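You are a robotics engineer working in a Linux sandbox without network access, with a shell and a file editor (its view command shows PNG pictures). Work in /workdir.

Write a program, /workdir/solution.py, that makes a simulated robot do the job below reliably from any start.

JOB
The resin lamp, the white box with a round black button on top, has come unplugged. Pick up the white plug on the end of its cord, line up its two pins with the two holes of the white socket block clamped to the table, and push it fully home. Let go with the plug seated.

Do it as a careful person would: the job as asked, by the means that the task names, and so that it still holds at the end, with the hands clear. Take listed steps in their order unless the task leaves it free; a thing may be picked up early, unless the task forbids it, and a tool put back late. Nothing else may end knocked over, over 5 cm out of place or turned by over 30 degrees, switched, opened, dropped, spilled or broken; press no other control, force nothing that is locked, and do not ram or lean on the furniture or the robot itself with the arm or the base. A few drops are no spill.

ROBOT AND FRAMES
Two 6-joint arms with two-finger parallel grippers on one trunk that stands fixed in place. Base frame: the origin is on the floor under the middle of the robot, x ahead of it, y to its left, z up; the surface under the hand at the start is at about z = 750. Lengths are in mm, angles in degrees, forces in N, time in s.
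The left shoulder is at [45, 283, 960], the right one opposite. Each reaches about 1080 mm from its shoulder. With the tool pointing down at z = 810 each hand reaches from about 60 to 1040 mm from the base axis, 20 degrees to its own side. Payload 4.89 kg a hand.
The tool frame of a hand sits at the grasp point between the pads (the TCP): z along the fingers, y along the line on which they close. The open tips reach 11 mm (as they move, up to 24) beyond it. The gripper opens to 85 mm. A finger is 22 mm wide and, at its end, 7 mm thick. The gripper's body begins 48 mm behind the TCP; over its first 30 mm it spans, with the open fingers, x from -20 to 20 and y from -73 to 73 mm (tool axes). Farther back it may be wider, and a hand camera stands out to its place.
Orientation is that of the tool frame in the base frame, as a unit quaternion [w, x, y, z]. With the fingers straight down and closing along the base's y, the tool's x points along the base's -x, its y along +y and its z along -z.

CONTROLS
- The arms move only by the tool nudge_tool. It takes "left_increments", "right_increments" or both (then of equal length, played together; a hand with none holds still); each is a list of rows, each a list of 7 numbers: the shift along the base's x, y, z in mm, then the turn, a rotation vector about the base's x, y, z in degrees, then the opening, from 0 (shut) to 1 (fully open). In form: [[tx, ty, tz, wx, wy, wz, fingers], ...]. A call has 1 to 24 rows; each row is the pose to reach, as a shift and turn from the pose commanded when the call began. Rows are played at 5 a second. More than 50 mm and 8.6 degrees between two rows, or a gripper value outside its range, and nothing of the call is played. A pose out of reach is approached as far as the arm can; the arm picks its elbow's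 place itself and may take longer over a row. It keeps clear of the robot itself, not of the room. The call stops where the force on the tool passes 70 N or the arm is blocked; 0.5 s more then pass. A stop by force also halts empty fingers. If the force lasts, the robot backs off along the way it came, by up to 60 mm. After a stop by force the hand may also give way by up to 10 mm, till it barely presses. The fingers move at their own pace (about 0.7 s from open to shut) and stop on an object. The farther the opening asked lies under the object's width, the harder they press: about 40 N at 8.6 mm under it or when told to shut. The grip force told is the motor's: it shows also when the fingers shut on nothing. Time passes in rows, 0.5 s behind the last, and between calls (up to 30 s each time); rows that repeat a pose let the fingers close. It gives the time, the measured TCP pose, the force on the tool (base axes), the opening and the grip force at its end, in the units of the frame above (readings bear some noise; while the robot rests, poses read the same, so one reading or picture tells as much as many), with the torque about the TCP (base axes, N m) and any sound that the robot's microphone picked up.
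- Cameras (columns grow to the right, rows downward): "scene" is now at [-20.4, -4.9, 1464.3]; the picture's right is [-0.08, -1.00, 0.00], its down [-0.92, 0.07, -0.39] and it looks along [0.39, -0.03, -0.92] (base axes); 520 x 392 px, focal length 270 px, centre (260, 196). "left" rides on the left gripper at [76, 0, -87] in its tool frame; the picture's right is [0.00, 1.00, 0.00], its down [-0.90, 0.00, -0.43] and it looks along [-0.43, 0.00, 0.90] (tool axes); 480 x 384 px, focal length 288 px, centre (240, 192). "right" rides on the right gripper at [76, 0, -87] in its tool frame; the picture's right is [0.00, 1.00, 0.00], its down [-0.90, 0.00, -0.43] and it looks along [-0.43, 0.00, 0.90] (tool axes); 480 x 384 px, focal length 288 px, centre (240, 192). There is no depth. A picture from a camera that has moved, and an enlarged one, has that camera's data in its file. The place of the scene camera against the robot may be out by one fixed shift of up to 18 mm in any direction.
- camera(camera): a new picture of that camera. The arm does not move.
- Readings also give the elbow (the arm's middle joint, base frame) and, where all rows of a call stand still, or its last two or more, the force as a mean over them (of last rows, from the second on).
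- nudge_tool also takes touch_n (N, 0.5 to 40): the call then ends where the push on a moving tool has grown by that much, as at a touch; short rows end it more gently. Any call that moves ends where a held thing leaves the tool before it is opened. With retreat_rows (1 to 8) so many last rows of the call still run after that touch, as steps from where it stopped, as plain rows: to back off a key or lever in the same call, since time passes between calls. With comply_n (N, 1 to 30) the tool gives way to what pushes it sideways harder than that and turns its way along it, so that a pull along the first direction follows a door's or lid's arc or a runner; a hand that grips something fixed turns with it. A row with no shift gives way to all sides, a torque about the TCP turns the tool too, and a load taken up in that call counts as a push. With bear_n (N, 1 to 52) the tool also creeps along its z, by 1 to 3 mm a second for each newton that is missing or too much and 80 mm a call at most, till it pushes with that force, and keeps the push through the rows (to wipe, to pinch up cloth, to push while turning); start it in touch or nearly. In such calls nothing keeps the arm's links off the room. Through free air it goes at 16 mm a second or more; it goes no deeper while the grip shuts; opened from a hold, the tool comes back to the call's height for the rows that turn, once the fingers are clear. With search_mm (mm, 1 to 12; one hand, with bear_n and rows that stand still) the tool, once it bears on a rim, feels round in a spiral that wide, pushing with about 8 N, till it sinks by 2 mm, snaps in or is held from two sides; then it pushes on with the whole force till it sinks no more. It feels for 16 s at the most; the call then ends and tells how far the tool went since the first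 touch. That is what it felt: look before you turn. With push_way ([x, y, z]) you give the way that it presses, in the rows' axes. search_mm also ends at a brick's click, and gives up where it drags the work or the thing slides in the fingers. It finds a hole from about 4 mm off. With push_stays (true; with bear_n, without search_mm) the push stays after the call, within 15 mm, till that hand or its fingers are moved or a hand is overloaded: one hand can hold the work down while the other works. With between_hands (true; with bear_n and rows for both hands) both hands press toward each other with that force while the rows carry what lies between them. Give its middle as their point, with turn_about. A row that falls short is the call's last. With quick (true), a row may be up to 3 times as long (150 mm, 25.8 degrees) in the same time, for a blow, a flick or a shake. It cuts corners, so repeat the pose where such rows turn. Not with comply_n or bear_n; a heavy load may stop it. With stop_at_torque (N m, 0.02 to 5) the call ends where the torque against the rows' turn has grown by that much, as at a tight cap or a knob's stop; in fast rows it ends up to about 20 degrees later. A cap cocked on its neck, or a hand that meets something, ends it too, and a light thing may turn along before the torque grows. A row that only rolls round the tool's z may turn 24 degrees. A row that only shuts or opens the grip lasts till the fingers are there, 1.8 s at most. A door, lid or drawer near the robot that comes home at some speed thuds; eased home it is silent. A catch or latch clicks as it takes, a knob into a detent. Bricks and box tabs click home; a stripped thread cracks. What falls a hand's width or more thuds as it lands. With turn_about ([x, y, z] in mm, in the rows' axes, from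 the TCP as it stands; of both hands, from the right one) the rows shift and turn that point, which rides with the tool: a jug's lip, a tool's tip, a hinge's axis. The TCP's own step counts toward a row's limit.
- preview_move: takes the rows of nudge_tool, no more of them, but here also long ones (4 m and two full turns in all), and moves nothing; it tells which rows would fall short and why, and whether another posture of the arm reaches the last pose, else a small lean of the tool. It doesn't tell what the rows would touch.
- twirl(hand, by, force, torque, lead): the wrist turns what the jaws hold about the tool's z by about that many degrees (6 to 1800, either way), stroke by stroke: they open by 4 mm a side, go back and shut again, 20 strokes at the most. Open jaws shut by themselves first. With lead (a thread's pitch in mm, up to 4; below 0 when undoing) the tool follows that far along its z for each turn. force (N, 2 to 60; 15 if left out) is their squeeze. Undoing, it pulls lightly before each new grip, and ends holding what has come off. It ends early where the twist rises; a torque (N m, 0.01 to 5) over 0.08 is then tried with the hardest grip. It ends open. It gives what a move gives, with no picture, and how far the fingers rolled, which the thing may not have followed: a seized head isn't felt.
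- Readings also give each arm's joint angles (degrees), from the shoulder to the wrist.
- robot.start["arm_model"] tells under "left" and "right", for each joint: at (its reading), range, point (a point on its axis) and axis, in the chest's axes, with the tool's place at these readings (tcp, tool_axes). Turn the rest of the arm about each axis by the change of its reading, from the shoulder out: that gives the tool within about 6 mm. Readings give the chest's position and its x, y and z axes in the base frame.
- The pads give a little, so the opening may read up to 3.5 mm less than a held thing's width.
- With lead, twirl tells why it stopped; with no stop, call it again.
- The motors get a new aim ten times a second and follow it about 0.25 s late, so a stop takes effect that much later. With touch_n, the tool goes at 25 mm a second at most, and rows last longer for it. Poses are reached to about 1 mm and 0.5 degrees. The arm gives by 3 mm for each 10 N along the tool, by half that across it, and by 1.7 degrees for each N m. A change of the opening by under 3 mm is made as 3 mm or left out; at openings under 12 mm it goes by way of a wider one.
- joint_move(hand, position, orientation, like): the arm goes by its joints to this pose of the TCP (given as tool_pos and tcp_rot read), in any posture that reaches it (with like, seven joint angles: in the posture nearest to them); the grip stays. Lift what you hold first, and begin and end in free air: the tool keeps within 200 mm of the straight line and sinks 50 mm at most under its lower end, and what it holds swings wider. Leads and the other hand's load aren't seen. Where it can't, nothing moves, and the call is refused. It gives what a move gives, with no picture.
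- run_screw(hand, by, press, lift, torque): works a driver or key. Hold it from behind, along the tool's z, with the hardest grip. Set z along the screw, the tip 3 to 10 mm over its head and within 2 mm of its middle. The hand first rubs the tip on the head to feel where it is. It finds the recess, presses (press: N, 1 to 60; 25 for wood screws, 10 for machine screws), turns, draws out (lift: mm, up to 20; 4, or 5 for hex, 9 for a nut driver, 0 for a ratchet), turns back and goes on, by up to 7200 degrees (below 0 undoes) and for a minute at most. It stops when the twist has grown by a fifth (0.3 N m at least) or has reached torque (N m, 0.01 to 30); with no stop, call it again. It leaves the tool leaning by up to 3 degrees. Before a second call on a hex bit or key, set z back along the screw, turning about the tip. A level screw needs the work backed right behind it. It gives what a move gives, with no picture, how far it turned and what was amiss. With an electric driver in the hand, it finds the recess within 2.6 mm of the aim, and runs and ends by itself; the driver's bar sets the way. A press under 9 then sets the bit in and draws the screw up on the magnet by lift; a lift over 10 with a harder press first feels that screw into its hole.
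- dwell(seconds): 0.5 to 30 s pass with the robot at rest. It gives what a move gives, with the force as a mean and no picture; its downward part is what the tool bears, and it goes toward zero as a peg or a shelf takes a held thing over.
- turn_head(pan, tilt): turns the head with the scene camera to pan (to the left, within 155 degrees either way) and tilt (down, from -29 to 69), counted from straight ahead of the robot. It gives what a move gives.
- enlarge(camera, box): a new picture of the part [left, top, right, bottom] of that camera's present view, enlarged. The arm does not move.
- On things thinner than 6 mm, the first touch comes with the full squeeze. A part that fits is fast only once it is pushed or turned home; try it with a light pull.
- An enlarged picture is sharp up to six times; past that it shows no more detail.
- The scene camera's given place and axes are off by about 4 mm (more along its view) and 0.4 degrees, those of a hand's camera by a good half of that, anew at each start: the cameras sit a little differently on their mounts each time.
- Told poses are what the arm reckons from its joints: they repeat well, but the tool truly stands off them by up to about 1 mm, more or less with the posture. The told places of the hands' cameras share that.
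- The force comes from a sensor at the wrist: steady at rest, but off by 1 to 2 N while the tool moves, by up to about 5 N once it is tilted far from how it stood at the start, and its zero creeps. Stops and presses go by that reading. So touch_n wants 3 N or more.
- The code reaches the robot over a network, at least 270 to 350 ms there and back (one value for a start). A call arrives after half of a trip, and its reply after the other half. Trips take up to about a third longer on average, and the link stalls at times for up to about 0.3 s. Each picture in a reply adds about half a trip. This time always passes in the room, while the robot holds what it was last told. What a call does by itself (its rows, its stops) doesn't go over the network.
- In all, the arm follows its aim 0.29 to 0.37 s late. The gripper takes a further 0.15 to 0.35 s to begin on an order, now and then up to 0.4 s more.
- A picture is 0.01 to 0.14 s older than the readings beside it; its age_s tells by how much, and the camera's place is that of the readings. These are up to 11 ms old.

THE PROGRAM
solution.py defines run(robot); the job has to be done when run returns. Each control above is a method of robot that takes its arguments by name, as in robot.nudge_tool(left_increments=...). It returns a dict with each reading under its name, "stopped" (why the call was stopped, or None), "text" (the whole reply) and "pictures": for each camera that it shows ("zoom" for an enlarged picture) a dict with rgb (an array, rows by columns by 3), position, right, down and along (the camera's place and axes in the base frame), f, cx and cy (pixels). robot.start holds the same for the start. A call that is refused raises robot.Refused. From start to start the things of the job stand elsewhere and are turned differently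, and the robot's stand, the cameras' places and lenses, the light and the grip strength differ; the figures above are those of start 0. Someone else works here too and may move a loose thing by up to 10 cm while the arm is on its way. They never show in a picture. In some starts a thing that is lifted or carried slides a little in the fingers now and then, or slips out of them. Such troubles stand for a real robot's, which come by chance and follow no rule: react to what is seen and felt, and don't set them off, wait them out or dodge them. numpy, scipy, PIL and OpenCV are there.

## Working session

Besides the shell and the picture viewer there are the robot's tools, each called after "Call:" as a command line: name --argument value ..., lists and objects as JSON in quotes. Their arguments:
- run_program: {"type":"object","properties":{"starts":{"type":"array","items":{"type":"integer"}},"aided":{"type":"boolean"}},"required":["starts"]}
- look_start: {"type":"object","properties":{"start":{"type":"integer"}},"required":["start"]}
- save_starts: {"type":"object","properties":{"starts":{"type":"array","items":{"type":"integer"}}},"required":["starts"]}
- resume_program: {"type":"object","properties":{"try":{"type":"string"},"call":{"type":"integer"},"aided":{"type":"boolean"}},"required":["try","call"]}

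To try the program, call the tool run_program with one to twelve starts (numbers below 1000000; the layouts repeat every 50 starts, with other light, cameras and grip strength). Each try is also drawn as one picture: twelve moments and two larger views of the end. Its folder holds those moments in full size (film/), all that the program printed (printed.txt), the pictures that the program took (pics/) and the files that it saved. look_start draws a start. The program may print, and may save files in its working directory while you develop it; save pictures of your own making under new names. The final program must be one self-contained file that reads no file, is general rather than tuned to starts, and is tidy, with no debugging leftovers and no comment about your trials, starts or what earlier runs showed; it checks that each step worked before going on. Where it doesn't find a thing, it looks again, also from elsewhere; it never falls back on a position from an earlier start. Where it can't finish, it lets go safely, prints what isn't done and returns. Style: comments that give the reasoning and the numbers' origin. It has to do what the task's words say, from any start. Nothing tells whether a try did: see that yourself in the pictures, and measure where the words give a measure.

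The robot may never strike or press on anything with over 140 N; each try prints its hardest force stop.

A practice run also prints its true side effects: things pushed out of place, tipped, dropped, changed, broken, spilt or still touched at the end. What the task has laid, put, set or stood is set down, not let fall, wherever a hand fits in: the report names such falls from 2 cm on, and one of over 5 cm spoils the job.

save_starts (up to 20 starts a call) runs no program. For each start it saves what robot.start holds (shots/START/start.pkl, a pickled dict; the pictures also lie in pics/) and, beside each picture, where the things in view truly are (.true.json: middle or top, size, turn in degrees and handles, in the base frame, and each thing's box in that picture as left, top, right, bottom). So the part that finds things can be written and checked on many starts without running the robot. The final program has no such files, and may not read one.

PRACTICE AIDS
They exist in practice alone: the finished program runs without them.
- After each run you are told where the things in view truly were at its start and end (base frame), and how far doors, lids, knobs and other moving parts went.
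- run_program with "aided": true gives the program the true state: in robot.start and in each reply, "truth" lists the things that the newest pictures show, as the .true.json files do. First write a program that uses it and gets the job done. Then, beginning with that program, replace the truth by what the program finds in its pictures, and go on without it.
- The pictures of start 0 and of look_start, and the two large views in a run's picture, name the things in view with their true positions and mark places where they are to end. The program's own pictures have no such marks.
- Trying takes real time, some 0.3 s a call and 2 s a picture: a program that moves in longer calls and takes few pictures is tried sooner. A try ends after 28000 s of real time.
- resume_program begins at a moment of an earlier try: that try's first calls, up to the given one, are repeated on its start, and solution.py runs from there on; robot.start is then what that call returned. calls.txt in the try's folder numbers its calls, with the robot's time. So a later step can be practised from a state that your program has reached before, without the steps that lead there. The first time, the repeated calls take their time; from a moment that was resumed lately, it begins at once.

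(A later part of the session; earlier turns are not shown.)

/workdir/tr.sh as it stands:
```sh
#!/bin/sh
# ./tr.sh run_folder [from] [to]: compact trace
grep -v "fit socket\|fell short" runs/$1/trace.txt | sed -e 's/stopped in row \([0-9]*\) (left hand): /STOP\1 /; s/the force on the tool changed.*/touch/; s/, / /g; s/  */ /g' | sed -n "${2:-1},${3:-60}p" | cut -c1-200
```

```bash
cd /workdir && ./tr.sh 030_start25012 1 75; echo ======; grep -h "plan \|find_plug\|PRINT" runs/015_start12/trace.txt runs/016_start62/trace.txt | cut -c1-220; ls runs/030_start25012 runs/030_start25012/film
```

```text
 23.7 socket True [355.3 109.9 792.9] hd-0.1 z[ 0. -0.] mount [-0.9 -0.7 1.4 -0.1 -0.2 -0.1]
 32.5 look [444. 71. 783.] 0.92
 58.1 find_plug [444.3 71.4 782.7] [443.3 71.1 781.4] hd-103.5 z[-0.9 -3.5] 0.93
 58.1 plan caught True 210 bulge -96 w 40.0 54.0 cost 12.0 14.7 tips [-17.4 0. -6. ] pick [ 3.5 -0.9 76.5] place [ 0. 0. -90.1] cord 0 True
 78.1 #42 l 8 {'touch_n': 6.0} [445.8 83.6 858.6] F [-0.4 0.2 0.2] T [-0.01 -0.06 -0.01] w 54.5 0.1 
 78.1 fit plug_outlines 0.88 [ 0. -0.4 0.5] 
 82.0 #44 l 7 {'touch_n': 6.0} [446.5 86.4 799.8] F [-0.2 -0.1 0.7] T [0.03 -0.04 -0.02] w 54.5 0.1 
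 84.3 #45 l 1 {} [446.2 86.7 800.2] F [0.7 0.1 -0.8] T [-0.07 0.16 0.03] w 40.3 36.1 
 84.3 grip 0.94 slid [ 4.6 1.4 -1. ] [-1. -2.4 4. ] tips [ 87.4 -43.2 -42.7] tilt [ 0.4 -0.9] hd -99.1 
 88.1 #47 l 6 {'touch_n': 14} [453.7 109.3 826.1] F [-1.3 -0.7 -5.0] T [0.04 0.03 -0.01] w 40.8 36.8 STOP4 touch
 88.1 grip 0.7 slid [ 8.3 2.4 -0.9] [-4.7 -3.1 8.9] tips [ 92.9 -24.6 -16.8] tilt [ 4.3 -0.7] hd -94.0 
 90.7 #49 l 4 {'touch_n': 14} [452.3 112.5 827.2] F [-1.6 -0.4 -5.1] T [-0.03 -0.05 -0.02] w 40.8 36.3 STOP2 touch
 90.7 grip 0.93 slid [10.1 2.9 5.3] [ -5.5 -24.5 11.4] tips [ 90. -34.9 -7.5] tilt [ 7.2 20. ] hd -90.0 
 95.2 #51 l 13 {'touch_n': 20} [445.1 73.3 835.8] F [-6.9 1.0 -14.2] T [-0.22 0.17 0.1] w 40.8 36.8 
 95.2 grip 0.98 slid [9.8 2.5 6.6] [ -5.2 -28.9 11.3] tips [ 45.6 -43.5 8.6] tilt [30.6 5.3] hd -170.1 
 98.5 #53 l 9 {'touch_n': 20} [409.1 63.1 846.3] F [-2.3 6.4 -22.7] T [-0.19 0.38 0.05] w 40.8 36.4 
 98.5 grip 0.93 slid [10.7 2.3 6.3] [ -5. -28.9 11.6] tips [ 19.6 -28. 11.5] tilt [22.7 -6.3] hd 138.7 
 101.9 #55 l 10 {'touch_n': 20} [383.4 87.2 850.9] F [4.9 0.3 -24.3] T [-0.13 0.41 0.0] w 36.7 26.6 STOP10 touch
 101.9 grip 0.88 slid [11.7 0.6 8.9] [ -8.6 -46.7 16.2] tips [27. 10.7 8.8] tilt [ 1.9 -20. ] hd 99.6 
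 101.9 PRINT Starting over: the cord or something else held the plug back.
 103.7 #57 l 2 {'touch_n': 20} [382.9 85.9 849.3] F [6.3 0.7 -17.7] T [-0.16 0.26 -0.01] w 30.7 36.6 
 107.7 #58 l 6 {'touch_n': 10} [441.0 45.8 858.3] F [1.3 0.4 -1.7] T [-0.2 0.21 -0.06] w 0.0 28.4 
 111.2 #59 l 13 {'touch_n': 5} [441.6 45.6 801.2] F [1.0 0.5 -1.3] T [-0.18 0.17 -0.03] w 0.0 28.2 
 122.2 look [392. 79. 840.] 0.53
 122.2 look [621. 121. 767.] 0.57
 122.2 look [336. 199. 791.] 0.59
 122.2 look [ 646. -187. 767.] 0.36
 122.2 look [227. -19. 785.] 0.47
 122.2 look [695. 213. 791.] 0.56
 122.2 look [658. -35. 789.] 0.35
 122.2 look [326. 85. 822.] 0.47
 122.2 look [293. 149. 826.] 0.56
 122.2 look [384. 75. 805.] 0.54
 122.2 look [391. 145. 817.] 0.85
 164.4 find_plug [390.7 145.1 816.8] [389.9 145.1 815.9] hd9.8 z[45.4 25.1] 0.91
 164.4 plan caught True 276 bulge 18 w 40.0 62.0 cost 17.0 8.0 tips [19.1 0. 3.8] pick [-20.9 28.6 23. ] place [ 10.5 -28.1 20.6] cord -69 False
 190.2 #99 l 7 {'touch_n': 6.0} [440.1 176.5 867.9] F [1.2 0.1 -2.0] T [-0.11 0.28 -0.01] w 62.4 0.0 
 190.2 fit plug_outlines 0.88 [1. 0.5 0.1] 
 194.4 #101 l 7 {'touch_n': 6.0} [413.0 156.7 819.1] F [1.3 0.7 -1.6] T [-0.15 0.26 0.02] w 62.4 0.1 
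 196.7 #102 l 1 {} [413.0 156.6 819.1] F [0.8 0.6 -1.4] T [-0.14 0.19 0.06] w 40.3 36.5 
 196.7 grip 0.93 slid [-0.6 -0.3 -1.3] [-1.4 -0.3 0.5] tips [10.2 21. 9.9] tilt [44.8 26.1] hd 10.7 
 199.4 #104 l 3 {'touch_n': 10.0} [412.6 156.2 842.5] F [1.4 0.1 -6.2] T [-0.03 0.38 -0.04] w 40.1 37.1 
 199.4 grip 0.87 slid [11.4 -0.6 -7.8] [-2.5 -1.6 0.9] tips [10. 19. 19.2] tilt [44.3 26. ] hd 11.8 
 202.0 #106 l 10 {'touch_n': 10.0} [404.4 159.9 849.3] F [0.1 -0.4 -4.7] T [-0.01 0.08 0.0] w 40.1 37.1 STOP6 touch
 202.0 grip 0.97 slid [ 9. -0.9 -8.4] [-2.1 13.7 1. ] tips [12. 30.2 10.4] tilt [39.3 20.1] hd 16.4 
 203.8 #108 l 2 {'touch_n': 20} [404.7 159.8 853.9] F [0.2 -0.2 -5.6] T [-0.02 0.08 -0.01] w 40.1 36.8 
 205.7 #109 l 3 {'touch_n': 10} [409.5 177.9 855.7] F [0.0 -3.6 -8.8] T [0.23 0.14 -0.05] w 40.1 36.5 
 207.7 #110 l 12 {'touch_n': 5} [410.3 178.5 838.6] F [0.6 0.4 -1.4] T [-0.14 0.12 -0.02] w 40.1 36.8 STOP6 touch
 216.8 look [401. 168. 806.] 0.91
 242.3 find_plug [400.8 168.4 805.9] [399.8 168.6 803.6] hd-16.8 z[49.7 22.8] 0.96
 242.3 plan caught True 90 bulge 19 w 40.0 62.0 cost 21.5 14.5 tips [-4.5 0. 6.5] pick [-21.6 21. 16.7] place [ -6.3 -11.4 13.3] cord -77 False
 259.3 #140 l 6 {'touch_n': 6.0} [433.1 201.5 881.6] F [1.1 1.0 -2.1] T [-0.24 0.22 0.03] w 61.9 0.0 
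 259.3 fit plug_outlines 0.96 [0.5 0.4 0.3] 
 263.2 #142 l 7 {'touch_n': 6.0} [411.5 180.4 829.4] F [1.7 1.2 -2.5] T [-0.26 0.34 0.0] w 61.9 0.0 
 265.5 #143 l 1 {} [411.6 180.4 829.6] F [1.6 1.1 -2.1] T [-0.25 0.32 0.0] w 40.1 36.3 
 265.5 grip 0.95 slid [ 0.3 -0.2 0.5] [-0.5 0.3 -0.2] tips [18. 46.8 1.6] tilt [49.7 23.1] hd -17.3 
 268.4 #145 l 3 {'touch_n': 10.0} [409.4 177.9 848.8] F [0.8 -2.5 -8.6] T [0.12 0.36 -0.13] w 40.1 36.3 STOP3 touch
 268.4 grip 0.87 slid [ 0.2 -0.5 0.5] [-0.6 0.3 -0.4] tips [15.5 45.3 20.5] tilt [49.9 22.2] hd -15.4 
 271.1 #147 l 7 {'touch_n': 10.0} [395.5 173.4 843.1] F [0.5 0.2 -2.5] T [-0.1 0.12 -0.03] w 40.1 36.3 
 271.1 grip 0.93 slid [-0.2 -0.6 -0.4] [-0.3 0.4 -0.5] tips [27.8 51.6 -4.9] tilt [31. 14.2] hd 5.3 
 273.3 #149 l 8 {'touch_n': 5} [395.4 173.0 833.8] F [1.0 0.9 -0.3] T [-0.06 0.11 -0.02] w 40.1 36.2 STOP4 touch
 285.4 look [410. 177. 782.] 0.96
 311.4 find_plug [410.4 176.8 781.5] [409.1 176.6 778.6] hd-38.5 z[48.9 21.3] 0.96
 311.4 plan caught True 84 bulge 15 w 40.0 62.0 cost 21.5 13.7 tips [-4.5 0. 6.5] pick [-33.4 15.3 3.9] place [-17.2 -19.9 -4.8] cord -98 False
 329.0 #181 l 8 {'touch_n': 6.0} [432.9 225.8 850.9] F [1.5 1.0 -1.8] T [-0.29 0.27 -0.02] w 61.9 0.0 
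 329.0 fit plug_outlines 0.98 [0.2 0.6 0.3] 
 333.0 #183 l 7 {'touch_n': 6.0} [418.0 193.6 803.6] F [1.9 -0.1 -2.3] T [-0.18 0.33 -0.11] w 61.9 0.0 
 335.4 #184 l 1 {} [418.1 193.7 803.7] F [2.2 -0.1 -1.9] T [-0.18 0.37 -0.13] w 40.1 36.8 
 335.4 grip 0.96 slid [0.8 0.6 0.2] [0.2 0.5 0.2] tips [ 27.7 56.1 -25.3] tilt [49.2 21.1] hd -38.8 
 338.0 #186 l 3 {'touch_n': 10.0} [416.8 192.8 826.1] F [1.2 1.8 -9.4] T [0.26 0.24 -0.24] w 40.1 36.7 
 338.0 grip 0.96 slid [0.6 0.6 0.4] [0.2 0.7 0.4] tips [26.6 56.1 -3.3] tilt [49.2 20.5] hd -37.9 
 340.7 #188 l 8 {'touch_n': 10.0} [405.8 184.0 835.3] F [0.8 -0.3 -5.0] T [0.08 0.17 -0.05] w 40.1 36.2 STOP7 touch
 340.7 grip 0.97 slid [ 1. 0.1 -0.3] [0.2 0.4 0.4] tips [ 35.2 54.5 -10. ] tilt [34.6 14.7] hd -18.5 
 352.8 look [410. 177. 780.] 0.94
 378.4 find_plug [409.5 177.2 780.4] [408.8 177.1 778.5] hd-37.2 z[48.4 22.2] 0.96
======
  58.4 find_plug [445.1  73.  785. ] [443.2  72.1 780.7] hd-103.1 z[-1.8 -2.4] 0.7
  58.4 plan caught False 342 bulge -96 w 36.0 58.0 cost 7.0 0.0 tips [ 0.  7. -6.] pick [   2.4   -1.8 -193.1] place [ 0. -0. -0.] cord 0 True
  94.3 PRINT Starting over: the cord or something else held the plug back.
 139.7 find_plug [473.7  33.5 782.7] [472.4  32.3 778.4] hd-131.3 z[ 11. -31.] 0.83
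 139.7 plan caught True 84 bulge 14 w 40.0 62.0 cost 12.5 0.0 tips [-16.    0.   -5.4] pick [  20.2   20.7 -122.4] place [15. -0. 90.] cord 0 True
 215.7 PRINT The plug is home.
  56.7 find_plug [443.5  70.9 784.5] [443.1  71.3 781.2] hd-102.9 z[-2.7 -1.6] 0.68
  56.7 plan caught True 6 bulge 0 w 40.0 48.0 cost 20.0 12.9 tips [17.4  0.  -6. ] pick [ 1.6 -2.7 77.1] place [  0.    0.  -90.3] cord 0 True
 123.2 PRINT The plug is home.
runs/030_start25012:
calls.txt
film
film.png
pics
printed.txt
replies.pkl
solution.py
trace.txt

runs/030_start25012/film:
00_0s.png
01_24s.png
02_52s.png
03_78s.png
04_108s.png
05_137s.png
06_164s.png
07_213s.png
08_268s.png
09_333s.png
10_417s.png
11_518s.png
```

```bash
cd /workdir && ./tr.sh 030_start25012 76 130; cat runs/030_start25012/printed.txt; cat dev/pics.py
```

```text
 378.4 plan caught True 96 bulge 16 w 40.0 62.0 cost 21.5 13.7 tips [-4.5 0. 6.5] pick [-33.7 14.3 4.7] place [-17. -20.4 -4. ] cord -97 False
 395.8 #221 l 8 {'touch_n': 6.0} [431.7 226.8 850.7] F [1.8 0.8 -1.8] T [-0.26 0.28 -0.05] w 61.9 0.1 
 395.8 fit plug_outlines 0.98 [0.3 0.8 0.3] 
 399.8 #223 l 7 {'touch_n': 6.0} [417.4 194.7 802.4] F [1.6 0.8 -1.6] T [-0.24 0.28 -0.06] w 61.9 0.1 
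 402.1 #224 l 1 {} [417.3 194.8 802.7] F [1.6 0.5 -2.2] T [-0.24 0.31 -0.09] w 40.1 36.2 
 402.1 grip 0.98 slid [-0.2 0.1 0.5] [ 0.1 0. -0.1] tips [ 27.2 56.4 -25.2] tilt [48.6 22.2] hd -37.9 
 404.7 #226 l 3 {'touch_n': 10.0} [416.6 193.3 826.0] F [-0.2 -2.3 -9.8] T [0.2 0.3 -0.21] w 40.1 36.5 
 404.7 grip 0.99 slid [-0.2 0.4 0.1] [-0. 0.2 -0.2] tips [26.4 55.9 -3. ] tilt [48.5 21.6] hd -37.0 
 407.7 #228 l 8 {'touch_n': 10.0} [400.4 175.8 840.7] F [1.5 -0.4 -4.1] T [-0.01 0.19 -0.06] w 40.1 36.5 
 407.7 grip 0.98 slid [-0.6 -0.2 -0.6] [-0.1 0.2 -0.5] tips [40.3 50.7 -7.8] tilt [24.1 11.4] hd -14.2 
 410.3 #230 l 8 {'touch_n': 5} [400.9 175.8 826.2] F [1.3 0.9 -1.5] T [-0.24 0.12 -0.05] w 40.1 36.9 STOP6 touch
 422.4 look [418. 169. 784.] 0.94
 447.9 find_plug [417.9 169.5 783.6] [416.7 169.6 778.8] hd-32.4 z[41.2 23.1] 0.96
 447.9 plan caught True 84 bulge 8 w 36.0 58.0 cost 28.0 0.0 tips [ 0. -6.5 -0.9] pick [ 3.2 37.8 -117.2] place [ 0. 30. -0.1] cord 0 True
 467.3 #261 l 9 {'touch_n': 6.0} [467.3 159.4 848.1] F [1.7 0.9 -0.1] T [-0.07 0.2 0.12] w 58.1 0.1 
 467.3 fit plug_outlines 0.96 [ 0.9 -0. 0.3] 
 471.3 #263 l 7 {'touch_n': 6.0} [430.5 162.8 800.8] F [1.3 1.2 -0.7] T [-0.09 0.19 0.15] w 58.1 0.0 
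 473.6 #264 l 1 {} [430.7 162.8 801.2] F [1.1 2.0 -1.3] T [-0.09 0.23 0.13] w 36.0 36.9 
 473.6 grip 0.95 slid [1.2 0.6 0.5] [ 2.6 -0.5 0.1] tips [ 40.9 48.2 -32.6] tilt [40.8 21.3] hd -32.2 
 477.4 #266 l 9 {'touch_n': 14} [418.4 168.0 848.6] F [-0.8 -3.1 -8.5] T [0.02 0.28 0.03] w 36.5 36.6 
 477.4 grip 0.96 slid [ 1. 0.9 -3. ] [ 7.7 -0.8 -1.4] tips [34.8 54.9 5.3] tilt [21. 17.5] hd 27.6 
 481.6 #268 l 12 {'touch_n': 14} [397.5 110.2 856.0] F [-0.3 1.6 -2.3] T [-0.25 0.29 0.08] w 36.5 36.8 
 481.6 grip 0.94 slid [ 0. 1.3 -3.2] [ 7.4 -0.5 -1.4] tips [26.2 -0.5 7.2] tilt [-0.4 0.3] hd 89.6 
 489.1 #271 r 4 {'touch_n': 6.0} [355.5 -81.7 923.9] F [0.3 -0.6 -0.4] T [0.1 0.06 -0.07] w 85.2 0.0 
 489.1 grip 0.97 slid [ 0.3 1.6 -3.6] [ 7.7 -1.1 -1.3] tips [25.9 0.1 6.8] tilt [-0.2 -0.2] hd 89.8 side
 492.2 #274 l 3 {'touch_n': 14} [372.3 110.8 853.8] F [1.2 1.0 -0.6] T [-0.16 0.23 0.02] w 36.5 37.5 
 492.2 grip 0.98 slid [-0. 1.6 -3.6] [ 7.6 -0.7 -1.2] tips [ 0.8 -0. 4.5] tilt [-0.4 0.2] hd 90.3 side
 494.6 #277 l 2 {'touch_n': 14} [371.7 109.8 852.9] F [0.9 0.8 -0.7] T [-0.12 0.19 0.04] w 36.5 37.2 
 494.6 grip 0.96 slid [ 0.3 1.6 -3.4] [ 7.6 -0.8 -1.3] tips [-0.2 -0.5 3.9] tilt [0.1 0.1] hd 89.7 side
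 498.2 #280 l 10 {'touch_n': 7} [371.9 110.4 843.1] F [0.5 1.4 0.1] T [-0.16 0.19 0.08] w 36.5 37.0 STOP9 touch
 498.2 grip 0.9 slid [-0.1 1.6 -2.5] [ 7.6 2.2 -1.1] tips [-0. -1.9 -5. ] tilt [-0. 3.1] hd 89.8 side
 501.7 #283 l 8 {'bear_n': 40.0 'push_way': [0 0 -1]} [372.4 110.2 829.5] F [-5.5 1.9 38.4] T [-0.03 0.65 -0.03] w 36.0 37.3 ['heard: snap']
 505.8 seen_gap -0.19
 505.8 PRINT The plug is home.
 518.0 cpu 55
Starting over: the cord or something else held the plug back.
The plug is home.
"""python dev/pics.py folder call call ...: montage of the pictures of those calls (from replies.pkl)"""
import pickle,sys,cv2,numpy as np
L=pickle.load(open('runs/'+sys.argv[1]+'/replies.pkl','rb')); ims=[]
if len(sys.argv)==2: print([(i,n[0],k.get('camera','')[:1]) for i,(n,k,r) in enumerate(L) if r.get('pictures')][:80]); sys.exit()
for a in sys.argv[2:]:
    i,_,c=a.partition(':'); P=L[int(i)][2]['pictures']; im=cv2.imdecode(P[c or list(P)[0]]['rgb'],1)[:,:,::-1]
    im=cv2.resize(im,(420,336),interpolation=cv2.INTER_AREA); cv2.putText(im,a,(4,16),0,.6,(0,255,255),2); ims.append(im)
while len(ims)%3: ims.append(ims[0]*0)
cv2.imwrite('pics/a.png',np.vstack([np.hstack(ims[i:i+3]) for i in range(0,len(ims),3)]))
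```

View /workdir/runs/030_start25012/film.png

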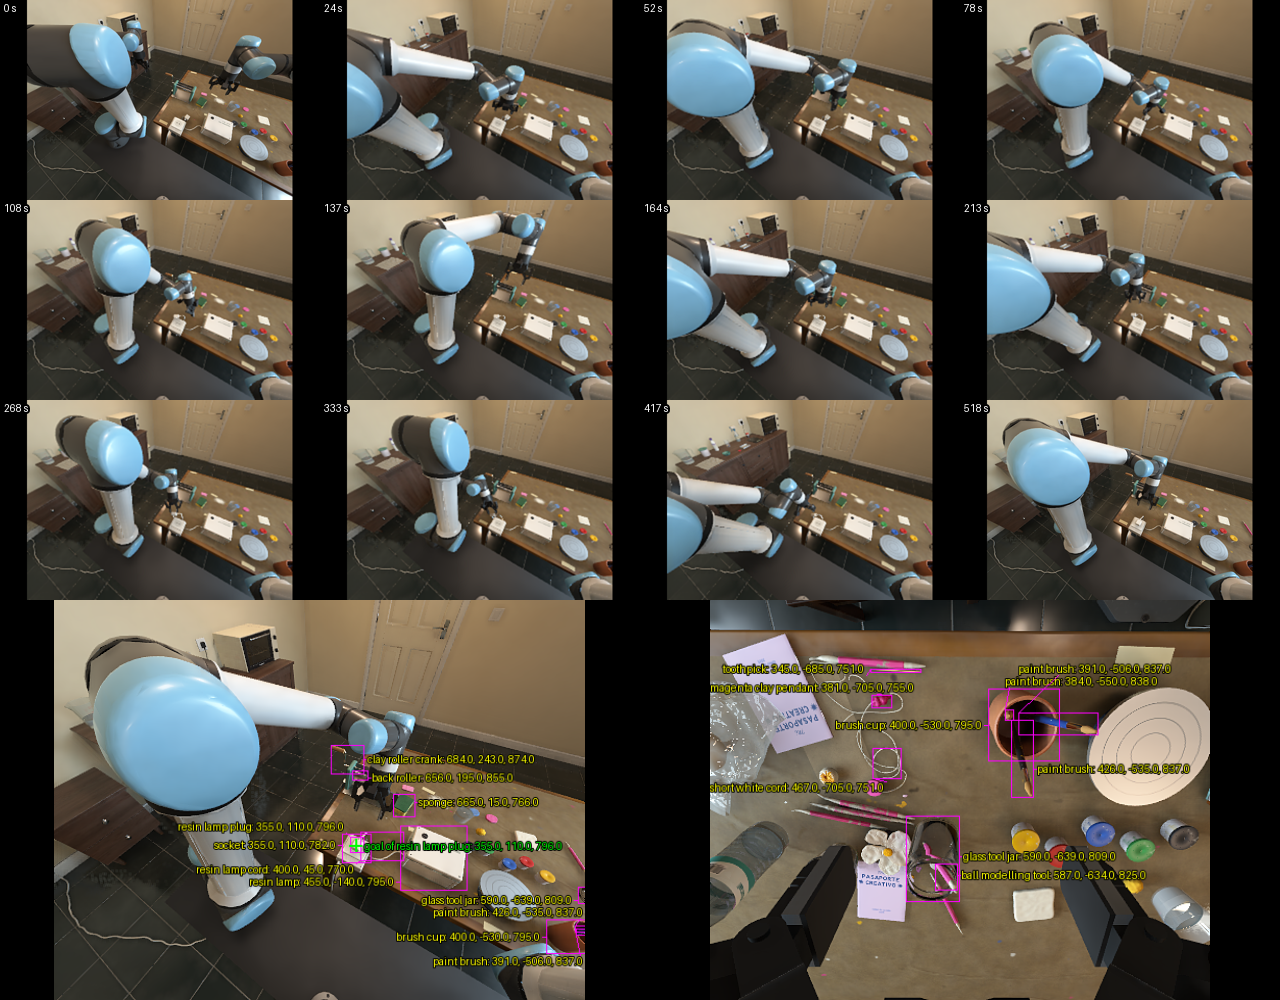

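```bash
cd /workdir && python dev/pics.py 030_start25012 && python dev/pics.py 030_start25012 17 21 24 27 30 43 46 50 54 2>&1 | tail -3
```

```text
[(0, 's', ''), (2, 'c', 's'), (3, 'e', 's'), (5, 'c', 'l'), (6, 'e', 'l'), (8, 'c', 'l'), (9, 'e', 'l'), (11, 'c', 'l'), (12, 'e', 'l'), (14, 'c', 'l'), (15, 'e', 'l'), (18, 'c', 'l'), (19, 'e', 'l'), (21, 'c', 'l'), (22, 'e', 'l'), (24, 'c', 'l'), (26, 'c', 'l'), (27, 'e', 'l'), (29, 'c', 'l'), (31, 'c', 'l'), (32, 'e', 'l'), (34, 'c', 'l'), (36, 'c', 'l'), (37, 'e', 'l'), (43, 'e', 'l'), (46, 'e', 'l'), (48, 'e', 'l'), (50, 'e', 'l'), (52, 'e', 'l'), (54, 'e', 'l'), (56, 'e', 'l'), (65, 'c', 'l'), (66, 'e', 'l'), (67, 'e', 'l'), (68, 'e', 'l'), (69, 'e', 'l'), (70, 'e', 'l'), (71, 'e', 'l'), (72, 'e', 'l'), (73, 'e', 'l'), (74, 'e', 'l'), (75, 'e', 'l'), (76, 'e', 'l'), (78, 'c', 'l'), (79, 'e', 'l'), (81, 'c', 'l'), (83, 'c', 'l'), (84, 'e', 'l'), (86, 'c', 'l'), (88, 'c', 'l'), (89, 'e', 'l'), (91, 'c', 'l'), (93, 'c', 'l'), (94, 'e', 'l'), (100, 'e', 'l'), (103, 'e', 'l'), (105, 'e', 'l'), (107, 'e', 'l'), (116, 'c', 'l'), (117, 'e', 'l'), (119, 'c', 'l'), (120, 'e', 'l'), (122, 'c', 'l'), (124, 'c', 'l'), (125, 'e', 'l'), (127, 'c', 'l'), (129, 'c', 'l'), (130, 'e', 'l'), (132, 'c', 'l'), (134, 'c', 'l'), (135, 'e', 'l'), (141, 'e', 'l'), (144, 'e', 'l'), (146, 'e', 'l'), (148, 'e', 'l'), (157, 'c', 'l'), (158, 'e', 'l'), (160, 'c', 'l'), (161, 'e', 'l'), (163, 'c', 'l')]
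    i,_,c=a.partition(':'); P=L[int(i)][2]['pictures']; im=cv2.imdecode(P[c or list(P)[0]]['rgb'],1)[:,:,::-1]
                                                                               ~~~~~~~^^^
IndexError: list index out of range
```

```bash
cd /workdir && python dev/pics.py 030_start25012 21 22 26 27 31 32 43 46 48 50 54 56
```

```text
(no output)
```

View /workdir/pics/a.png

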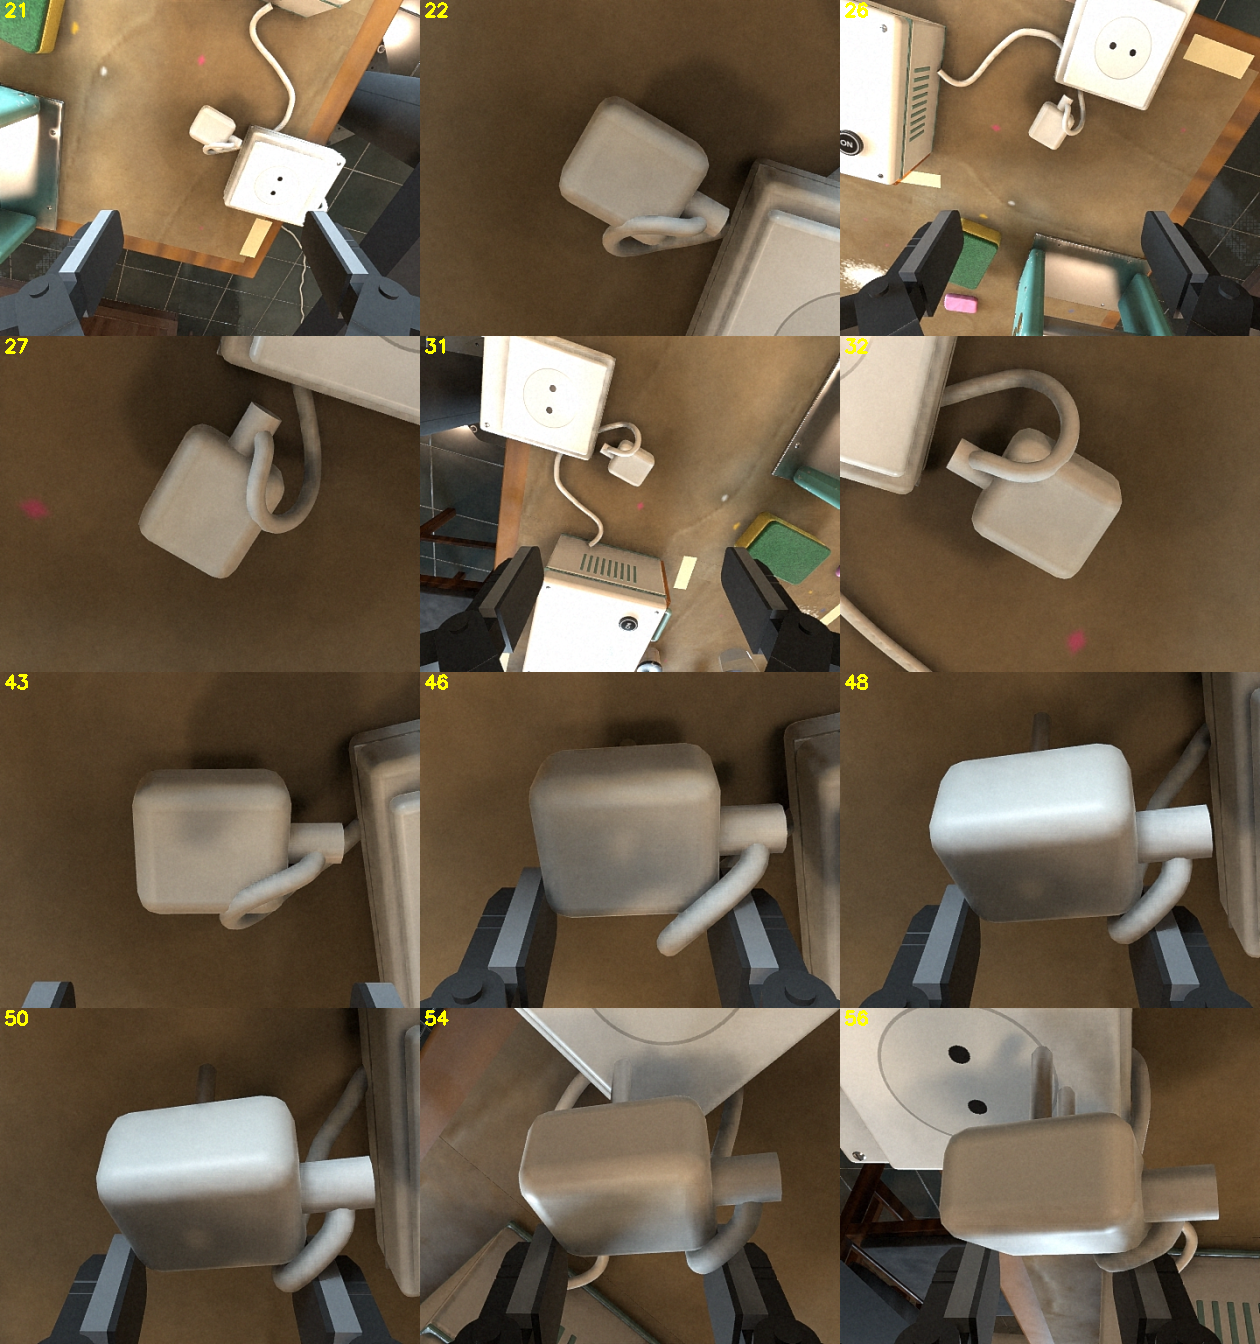

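```bash
cd /workdir && cat src/f_room.py && cat dev/replay.py dev/common.py dev/t_plan.py && ls surv | wc -l && ls surv | head -80 | tr '\n' ' '
```

```text
# ---------------------------------------------------------------- the hand and the room round it

def tip_reach(width):
    """How far the finger tips reach beyond the TCP: 11 mm open, 24.5 shut, on an arc between."""
    return 24.5 - 13.3 * (width / 85) ** 2.7


def finger_boxes(width):
    """Both fingers in the tool frame, measured in side views: pad, its back, knuckle, links."""
    y, tip = width / 2, tip_reach(width)
    right = np.array([((-11, y, tip - 38), (11, y + 7, tip)),
                      ((-7.5, y + 7, tip - 44), (7.5, y + 13.5, tip - 6)),
                      ((-15, y - 4, tip - 58), (15, y + 33, tip - 43)),
                      ((-18, y / 2, -55), (18, min(y + 40, 75), tip - 58)),
                      ((-18, 10, -90), (18, 72, -55))])
    left = right.copy()
    left[:, :, 1] = -right[:, ::-1, 1]
    return [*right, *left]


HAND_BOXES = (((-18, -42, -97), (18, 42, -48)),          # palm
              ((58, -13, -112), (96, 13, -76)),          # camera
              ((-56, -15, -120), (-33, 15, -80)),        # cable box
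              ((-42, -42, -200), (42, 42, -97)))         # body and wrist


@functools.lru_cache(maxsize=None)
def hand_points(width):
    """Points on the hand, dense on the fingers, which come closest to things."""
    boxes = [(box, 4 if box[1][2] > 0 else 7) for box in finger_boxes(width)]
    return np.concatenate([box_points(*box, step) for box, step in boxes + [(box, 12) for box in HAND_BOXES]])


def agreement(views, centre, reach, step):
    """For each point of a level square: how well the views agree on the pattern there, up to 1."""
    total = squares = looks = 0
    for view in views:
        plan, shown, _ = view.plan(view.log, centre, reach, step)
        pattern = plan - cv2.GaussianBlur(plan, (0, 0), 1.6)
        contrast = np.sqrt(cv2.blur((pattern ** 2).sum(2), (5, 5)) + (0.5 * view.grain) ** 2 + 0.01 ** 2)
        shown = cv2.erode(shown.astype(np.uint8), np.ones((7, 7), np.uint8))
        pattern *= (shown / contrast)[..., None]
        total, squares, looks = total + pattern, squares + pattern ** 2, looks + shown
    # The mean correlation of all pairs of views; fewer than four views count for less.
    return cv2.blur((total ** 2 - squares).sum(2), (5, 5)) / np.maximum(looks * (looks - 1.0), 10)


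class Room:
    """What stands round the plug, other than its cord and the socket block.

    Pictures from several places agree on an edge only at its true height. All
    under such an edge is taken as solid.
    """

    REACH, STEP = 150.0, 2.0

    def __init__(self, views, socket, plug, cord):
        line = np.arange(-self.REACH, self.REACH + 1, self.STEP)
        levels = np.arange(0, 170, 2 * self.STEP)
        middle = np.append(plug.p[:2], socket.p[2] - FACE_HEIGHT)
        score = np.array([agreement(views, middle + z * Z, self.REACH, self.STEP) for z in levels])
        heights = levels[score.argmax(0)]
        tops = (middle + grid(line, line, (0,))).reshape(*heights.shape, 3) + heights[..., None] * Z
        # Bright things smear out by about 12 mm. Specks of a few cells are chance matches.
        known = np.min([KDTree(cord).query(tops)[0] - CORD_RADIUS, clearance(socket, tops),
                        box_distance(plug.inverse()(tops), *PLUG_BOX)], 0)
        found = (score.max(0) > 0.45) & (known > 12) & (np.abs(tops - middle)[..., :2].max(2) < self.REACH - 9)
        patches = ndimage.label(found, np.ones((3, 3)))[0]
        found &= np.bincount(patches.ravel())[patches] >= 8
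        self.tops = tops[found]
        self.corner, self.cell = middle - self.REACH * (X + Y), self.STEP * np.array([1, 1, 2])
        solid = levels <= np.where(found, heights, 0)[..., None]
        self.distances = ndimage.distance_transform_edt(~solid, self.cell)

    def clearance(self, points):
        return ndimage.map_coordinates(self.distances, ((points - self.corner) / self.cell).T, order=0, cval=60)
"""Replays a recorded try through the current source until the calls differ; keeps the objects in G."""
exec(open('dev/common.py').read())
class End(BaseException): pass
class Fake:
    class Refused(Exception): pass
    def __init__(s,folder,stop=10**6):
        s.L=pickle.load(open(folder+'/replies.pkl','rb')); s.i=0; s.stop=stop; s.start=s.load(s.L[0][2])
    def load(s,r):
        r=dict(r)
        if 'pictures' in r: r['pictures']={k:{**v,'rgb':cv2.imdecode(v['rgb'],1)} for k,v in r['pictures'].items()}
        return r
    def __getattr__(s,name):
        def call(**kw):
            s.i+=1
            if s.i>=len(s.L) or s.i>s.stop or s.L[s.i][0]!=name: raise End()
            return s.load(s.L[s.i][2])
        return call
def surveyed(folder):
    """(job, plug, wide views) after the first survey"""
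    j=Job(Fake(folder)); j.park_observer(); j.find_socket(); plug,views=j.find_plug(); return j,plug,views
def room_picture(room,S,pose):
    H=np.zeros((151,151)); c=((room.tops-room.corner)[:,:2]/2).round().astype(int); H[c[:,0],c[:,1]]=room.tops[:,2]
    h=cv2.applyColorMap(np.clip((H-750)/150*255,0,255).astype(np.uint8),cv2.COLORMAP_JET)[:,:,::-1].copy(); h[H==0]=0
    h=cv2.resize(h,None,fx=3,fy=3,interpolation=cv2.INTER_NEAREST)
    for P in (pose(PLUG_POINTS),S(box_points(*SOCKET_BOXES[1],8)),S(box_points((30,-335,0),(170,-165,0.1),200))):
        c=((P-room.corner)[:,:2]/2*3).round().astype(np.int32)[:,::-1].copy(); cv2.polylines(h,[cv2.convexHull(c)],True,(255,255,255))
    return h
import pickle,json,time,glob,sys
exec(''.join(open(f).read() for f in sorted(glob.glob('src/*.py'))))
np.set_printoptions(precision=2,suppress=True,linewidth=170)
def draw_plug(v,pose,fx=1,outl=None):
    im=cv2.resize(v.rgb,None,fx=fx,fy=fx,interpolation=cv2.INTER_CUBIC)
    for o in (outl or plug_outlines)(v,pose):
        for q in v.project(pose(o.points)): cv2.circle(im,tuple(int(a) for a in np.round(((q+.5)*fx-.5)*16)),20,(255,0,0),-1,cv2.LINE_AA,4)
    if outl is None:
      for q in v.project(pose(np.concatenate(PINS)[::6])): cv2.circle(im,tuple(int(a) for a in np.round(q*fx)),2,(0,255,0),-1)
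    return im
def show(ims,cols,name='pics/a.png',fx=1):
    ims=[cv2.resize(i,ims[0].shape[1::-1]) for i in ims]
    while len(ims)%cols: ims.append(ims[0]*0)
    M=np.vstack([np.hstack(ims[i:i+cols]) for i in range(0,len(ims),cols)])
    cv2.imwrite(name,cv2.resize(M,None,fx=fx,fy=fx,interpolation=cv2.INTER_AREA)[:,:,::-1])
def survey(s):
    L=pickle.load(open(f'runs/007_start{s}/log.pkl','rb'))
    T={t['name']:t for t in L[0]['truth']}; m=np.zeros(6)
    zz=[View(r['pictures']['zoom'],m) for r in L[1:] if 'zoom' in r['pictures']]
    full=[View(r['pictures']['left'],m) for r in L[1:] if 'left' in r['pictures']]
    for v in full: v.hide(v.told@Pose(np.array([76,0,-85.5]),np.array([[0,1,0],[-.903,0,-.43],[-.43,0,.903]]).T).inverse(),finger_boxes(85))
    S=np.array(T['socket']['centre'])+[0,0,11]
    P,sup=fit(socket_outlines,Pose(S,np.eye(3)),zz[5:],[5,4,2.5,1.5,.8,.8],[5,5,1.5,.01,.01,5],[1.5]*3+[.2]*3)
    return L,T,zz,full,P
def unpack(d):
    p,R=d['told']; v=View(dict(rgb=cv2.imdecode(d['png'],1),position=p,right=R[:,0],down=R[:,1],along=R[:,2],f=d['f'],cx=d['centre'][0]+.5,cy=d['centre'][1]+.5),d['mount'])
    v.unhidden=cv2.imdecode(d['unhidden'],0); return v
def frozen(k):
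    d=pickle.load(open(f'surv/{k}.pkl','rb')); return Pose(*d['socket']),Pose(*d['plug']),d['cord'],[unpack(v) for v in d['views']],[unpack(v) for v in d['sviews']]
class Arm(Hand):
    def __init__(s): s.shoulder=np.array([45.,283,960])
    def can_reach(s,t): return True
exec(open('dev/common.py').read())
for k in sys.argv[1:]:
    S,plug,cord,views,sv=frozen(k); t=time.time(); P=Planner(Arm(),S,plug,views,sv); t1=time.time()
    p=P.plan([]); g=p.grasp
    print(k,S.inverse()(plug.p).round(),'hd',round(heading(plug.R[:,0])),(plug.R[:2,2]*57).round(),'C' if P.caught else 'F','w',g.width,g.opening,'cost',round(g.cost),round(P.handling_cost(p)),'tips',g.tool(tip_reach(g.width)*Z).round(),'pick',P.hand.angles(p.pick).round(),'place',P.hand.angles(p.goal@g.tool).round(),'cord',round(heading(-p.goal.R[:,1])),p.seat,'t %.1f %.1f'%(t1-t,time.time()-t1))
21
0.pkl 10.pkl 11.pkl 12.pkl 13.pkl 14.pkl 18.pkl 19.pkl 2.pkl 24.pkl 26.pkl 3.pkl 4.pkl 5.pkl 6.pkl 7.pkl 8.pkl 9.pkl flip.pkl grips.pkl slide.pkl 
```

```bash
cd /workdir && cat src/a_head.py src/b_view.py
```

```text
"""Plug the resin lamp's plug into the socket block.

The left hand finds the socket and the plug, picks the plug up, carries it low
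over the table and pushes it home. The right hand is a second pair of eyes: it
looks at the plug and the holes from the side. Places are found by fitting the
things' outlines to the edges in the pictures. Each step is checked by sight or
feel; after a slip or a snag the job starts over with a new look for the plug.
Lengths are in mm, angles in degrees, forces in N.
"""
import functools
import heapq
import itertools
from collections import namedtuple

import cv2
import numpy as np
from scipy import ndimage
from scipy.spatial import KDTree
from scipy.spatial.transform import Rotation

X, Y, Z = np.eye(3)
TABLE_Z = 750.0                      # from the task sheet

# The plug, measured in close-ups. Its frame lies in the middle of the body:
# x along the line of the pins, the cord leaves at -y, the pins point to -z.
BODY = np.array([18.0, 20.0, 12.0])  # half sizes
ROUNDING = 6.2
SLEEVE_RADIUS = 5.4                  # the strain relief round the cord
CORD_END = np.array([0.0, -34.0, 2.0])
PIN_X, PIN_RADIUS, PIN_LENGTH = 9.5, 2.4, 19.0

# The socket, measured likewise. Its frame lies between the holes, on the face:
# y along the holes, x toward the block's short end, which faces the table.
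RING_RADIUS, HOLE_RADIUS = 24.85, 2.86
FACE_HEIGHT = 43.0
SOCKET_BOXES = (((-41, -41, -43), (41, 41, 0)),      # face plate
                ((-65, -49, -43), (45, 49, -9)))     # block under it

DOWN = np.diag([-1.0, 1.0, -1.0])    # fingers down, closing along the base's y


# ---------------------------------------------------------------- geometry

def turn(vector):
    """Rotation matrix (or matrices) of a rotation vector in degrees."""
    return Rotation.from_rotvec(vector, degrees=True).as_matrix()


def turn_vector(matrix):
    return Rotation.from_matrix(matrix).as_rotvec(degrees=True)


def unit(vectors):
    return vectors / np.maximum(np.linalg.norm(vectors, axis=-1, keepdims=True), 1e-9)


def heading(vector):
    return np.degrees(np.arctan2(vector[1], vector[0]))


def uprighting(direction):
    """The shortest turn, as a rotation vector, that makes a direction point straight up."""
    return unit(np.cross(direction, Z)) * np.degrees(np.arccos(np.clip(direction[2], -1, 1)))


def wrap(angle):
    return (angle + 180) % 360 - 180


def grid(*axes):
    """All combinations of the axes' values, one to a row."""
    return np.stack(np.meshgrid(*axes, indexing="ij"), -1).reshape(-1, len(axes)).astype(float)


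def circle(radius, count):
    angle = np.linspace(0, 2 * np.pi, count, endpoint=False)
    return radius * np.stack([np.cos(angle), np.sin(angle), 0 * angle], 1)


def box_points(low, high, step):
    """Points on the surface of a box, no farther apart than step."""
    points = grid(*[np.linspace(a, b, int(np.ceil((b - a) / step)) + 1) for a, b in zip(low, high)])
    return points[(np.isclose(points, low) | np.isclose(points, high)).any(1)]


class Pose(namedtuple("Pose", "p R")):
    """A frame: its place p and the matrix R of its axes."""

    def __call__(self, points):
        return np.asarray(points) @ self.R.T + self.p

    def __matmul__(self, other):
        return Pose(self(other.p), self.R @ other.R)

    def inverse(self):
        return Pose(-self.p @ self.R, self.R.T)

    def moved(self, shift, rotation=(0, 0, 0)):
        """Shifted, and turned about its own origin; both in the parent's axes."""
        return Pose(self.p + shift, turn(rotation) @ self.R)

    def gap(self, other):
        """Distance and angle to another pose."""
        return np.linalg.norm(self.p - other.p), np.linalg.norm(turn_vector(self.R @ other.R.T))


def plug_parts():
    """The convex parts of the plug (body, sleeve, two pins) as clouds of corner points."""
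    up, round_ = grid(*[np.linspace(0, np.pi / 2, 5)] * 2).T
    corner = np.stack([np.cos(round_) * np.cos(up), np.sin(round_) * np.cos(up), np.sin(up)], 1)
    body = np.concatenate([sign * (BODY - ROUNDING + ROUNDING * corner)
                           for sign in grid(*[(-1, 1)] * 3)])
    rim = circle(SLEEVE_RADIUS, 20)[:, [0, 2, 1]] + CORD_END
    pin = np.concatenate([circle(radius, 12) - (BODY[2] + length) * Z for radius, length in
                          ((PIN_RADIUS, 0), (PIN_RADIUS, PIN_LENGTH - 2.5), (1.2, PIN_LENGTH))])
    return (np.unique(body.round(3), axis=0), np.concatenate([rim, rim * [1, 0, 1] - BODY * Y]),
            (pin - PIN_X * X, pin + PIN_X * X))


BODY_POINTS, SLEEVE_POINTS, PINS = plug_parts()
PIN_MIDDLE = -(BODY[2] + PIN_LENGTH) * Z      # midway between the two tips
PLUG_POINTS = np.concatenate([box_points(-BODY, BODY, 6), SLEEVE_POINTS[::2], *PINS])
PLUG_BOX = PLUG_POINTS.min(0), PLUG_POINTS.max(0)


# ---------------------------------------------------------------- pictures

class View:
    """One picture with its camera.

    mount is the camera's deviation from its told place, in its own axes (three
    shifts, three angles). Views of one camera share the array, so that a fit
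    which improves it improves them all.
    """

    def __init__(self, picture, mount):
        self.rgb = picture["rgb"]
        axes = np.stack([picture[name] for name in ("right", "down", "along")], 1)
        self.told = Pose(np.array(picture["position"], float), Rotation.from_matrix(axes).as_matrix())
        self.mount = mount
        self.f = picture["f"]
        self.centre = np.array([picture["cx"], picture["cy"]]) - 0.5    # of pixel middles
        self.size = np.array(self.rgb.shape[1::-1])
        # On a log scale an edge is as strong in shadow as in light; the 25 keeps black from being all grain.
        self.log = cv2.GaussianBlur(np.log(self.rgb.astype(np.float32) + 25), (0, 0), 0.9)
        self.grain = float(np.median(np.linalg.norm(self.log[:, 2:] - self.log[:, :-2], axis=2)))
        self.unhidden = np.ones(self.rgb.shape[:2], np.uint8)

    @property
    def camera(self):
        return self.told @ Pose(self.mount[:3], turn(self.mount[3:]))

    def project(self, points):
        camera = self.camera
        seen = (points - camera.p) @ camera.R
        return self.centre + self.f * seen[..., :2] / np.maximum(seen[..., 2:], 1.0)

    def scale(self, points):
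        """Pixels per mm at these points."""
        camera = self.camera
        return self.f / ((points - camera.p) @ camera.R[:, 2])

    def hide(self, frame, boxes):
        """Disregard the pixels that these boxes, grown by 1.5 mm, cover."""
        for low, high in np.array(boxes, float):
            corners = self.project(frame(grid(*zip(low - 1.5, high + 1.5))))
            cv2.fillConvexPoly(self.unhidden, cv2.convexHull(corners.astype(np.int32)), 0)
        return self

    def shows(self, pixels, margin=0):
        inside = np.clip(pixels, margin, self.size - 1 - margin)
        column, row = np.moveaxis(inside.astype(int), -1, 0)
        return (inside == pixels).all(-1) & (self.unhidden[row, column] > 0)

    def plan(self, image, centre, reach, step):
        """The image as seen from above on a level square; rows along x, columns along y."""
        line = np.arange(-reach, reach + step / 2, step)
        points = (grid(line, line, (0,)) + centre).reshape(len(line), len(line), 3)
        pixels = self.project(points)
        return sample(image, pixels), self.shows(pixels), points


def sample(image, pixels):
    return cv2.remap(image, pixels.astype(np.float32), None, cv2.INTER_LINEAR,
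                     borderMode=cv2.BORDER_REPLICATE)


def disc_mean(image, inner, outer):
    """Mean of the image over a ring (radii in pixels) round each pixel."""
    line = np.arange(-int(outer), int(outer) + 1)
    radius = np.hypot(*np.meshgrid(line, line))
    kernel = ((radius >= inner) & (radius <= outer)).astype(np.float32)
    return cv2.filter2D(image.astype(np.float32), -1, kernel / kernel.sum(), borderType=cv2.BORDER_REPLICATE)


def peaks(score, spacing, count):
    """Indices of the highest local maxima, best first."""
    found = np.argwhere((score == ndimage.maximum_filter(score, spacing)) & (score > 0))
    return [tuple(i) for i in found[np.argsort(-score[tuple(found.T)])][:count]]


def whiteness(view):
    """0 on the brown table, which fills most of a picture, 1 on white plastic: twice as bright in blue."""
    blue = view.log[..., 2]
    return np.clip((blue - np.percentile(blue, 45)) / 0.7, 0, 1).astype(np.float32)


def nearest_edges(view, pixels, normals, reach, line):
    """Search along each normal for an edge (or, with line, for a thin dark line).

    Returns its offset in pixels and a weight from 0 (only grain) to 1.
    """
    steps = np.arange(-reach - 2, reach + 3.0)
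    across = normals[:, ::-1] * [1, -1]
    profile = sum(sample(view.log, (pixels + k * across)[:, None] + steps[:, None] * normals[:, None])
                  for k in (-2, 0, 2)) / 3
    if line:
        grey = ndimage.gaussian_filter1d(profile.sum(2), 1.2, axis=1)
        strength = 3 * np.maximum(grey[:, 2:] + grey[:, :-2] - 2 * grey[:, 1:-1], 0)
    else:
        strength = np.linalg.norm(profile[:, 2:] - profile[:, :-2], axis=2)
    before, here, after = strength[:, :-2], strength[:, 1:-1], strength[:, 2:]
    steps = steps[2:-2]
    floor = 3 * view.grain
    # Strength saturates, so that a faint edge nearby can beat a glaring one far off.
    merit = here / (here + floor) * ((here >= before) & (here >= after))
    best = np.argmax(merit * np.exp(-0.5 * (steps / reach) ** 2), axis=1)
    before, here, after, merit = (a[np.arange(len(best)), best] for a in (before, here, after, merit))
    fraction = np.clip(0.5 * (before - after) / (before - 2 * here + after - 1e-9), -0.5, 0.5)
    return steps[best] + fraction, np.clip((merit - 0.2) / 0.4, 0, 1)


FREE = [5, 5, 5, 15, 15, 15]         # spread of a pose that the pictures alone decide
FIXED = [0.01] * 6                   # spread of a pose that is not to change
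MOUNT_SPREAD = [2, 2, 3.5, 0.25, 0.25, 0.25]     # of a hand's camera, from the task sheet
# Nearly all of a true outline lies on edges; chance edges cover about half of a false one.
SURE_SUPPORT, GOOD_SUPPORT, POOR_SUPPORT = 0.85, 0.68, 0.55

# Points of a model that should lie on edges, with their normals in the picture.
Outline = namedtuple("Outline", "points normals line")


def outline_of(view, pose, cloud, spacing):
    """Evenly spaced points on the silhouette of a convex part, and that polygon."""
    pixels = view.project(pose(cloud))
    hull = cv2.convexHull(pixels.astype(np.float32), returnPoints=False)[:, 0]
    ring = np.append(hull, hull[0])
    sides = np.diff(pixels[ring], axis=0)
    length = np.append(0, np.cumsum(np.linalg.norm(sides, axis=1)))
    at = np.arange(0.5 * spacing, length[-1], spacing)
    points = np.stack([np.interp(at, length, column) for column in cloud[ring].T], 1)
    normals = unit(sides[np.searchsorted(length, at) - 1])[:, ::-1] * [1, -1]
    return Outline(points, normals, False), pixels[hull]


def visible_part(view, pose, outline, covers=()):
    """The outline less what the picture doesn't show and what lies within 3 pixels of the covering polygons."""
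    pixels = view.project(pose(outline.points))
    keep = view.shows(pixels, 4)
    for polygon in covers:
        inward = unit(np.roll(polygon, -1, 0) - polygon)[:, ::-1] * [-1, 1]
        keep &= (pixels @ inward.T - (polygon * inward).sum(1)).min(1) < -3
    return Outline(outline.points[keep], outline.normals[keep], outline.line)


def fit(outlines_of, pose, views, reaches, pose_spread, mount_spread=None):
    """Move a model until its outlines lie on the pictures' edges.

    reaches (mm) say how far each round searches. pose_spread is what is known
    beforehand (standard deviations of three shifts and three angles); with
    mount_spread the views' common camera mount is fitted too. Returns the pose
    and its support: the share of the outline that lies on edges.
    """
    mount = views[0].mount
    first_pose, first_mount = pose, mount.copy()
    known = 1 / np.concatenate([pose_spread, () if mount_spread is None else mount_spread]) ** 2

    def changed(change):
        if mount_spread is not None:
            mount[:] = first_mount + change[6:]
        return first_pose.moved(change[:3], change[3:6])

    change, support = np.zeros(len(known)), 0.0
    for reach in reaches:
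        pose = changed(change)
        matches = []
        for view in views:
            scale = view.scale(pose.p)
            for outline in outlines_of(view, pose):
                if len(outline.points):
                    pixels = view.project(pose(outline.points))
                    offset, weight = nearest_edges(view, pixels, outline.normals,
                                                   max(2, round(reach * scale)), outline.line)
                    matches.append((view, outline, pixels + offset[:, None] * outline.normals, scale, weight))
        if not matches:
            return pose, 0.0

        def misses(change):
            pose = changed(change)
            return np.concatenate([((view.project(pose(outline.points)) - edge) * outline.normals).sum(1) / scale
                                   for view, outline, edge, scale, _ in matches])

        weight = np.concatenate([match[-1] for match in matches])
        miss = misses(change)
        slope = np.stack([(misses(change + 0.01 * e) - miss) / 0.01 for e in np.eye(len(change))], 1)
        step = np.zeros(len(change))
        for width in (1, 0.5, 0.35, 0.25, 0.25):
            # Stray edges lose their say as the width shrinks. A true edge counts as good
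            # to 0.3 mm: it is sharper than that, but neighbours share their errors.
            say = weight / (1 + ((miss + slope @ step) / (width * reach)) ** 2) ** 2 / 0.3 ** 2
            step = -np.linalg.solve(slope.T @ (slope * say[:, None]) + np.diag(known),
                                    slope.T @ (say * miss) + known * change)
        change = change + step
        support = float(np.mean(weight * (np.abs(miss + slope @ step) < 0.35)))
    return changed(change), support


def best_of(fits):
    return max(fits, key=lambda found: found[1])
```

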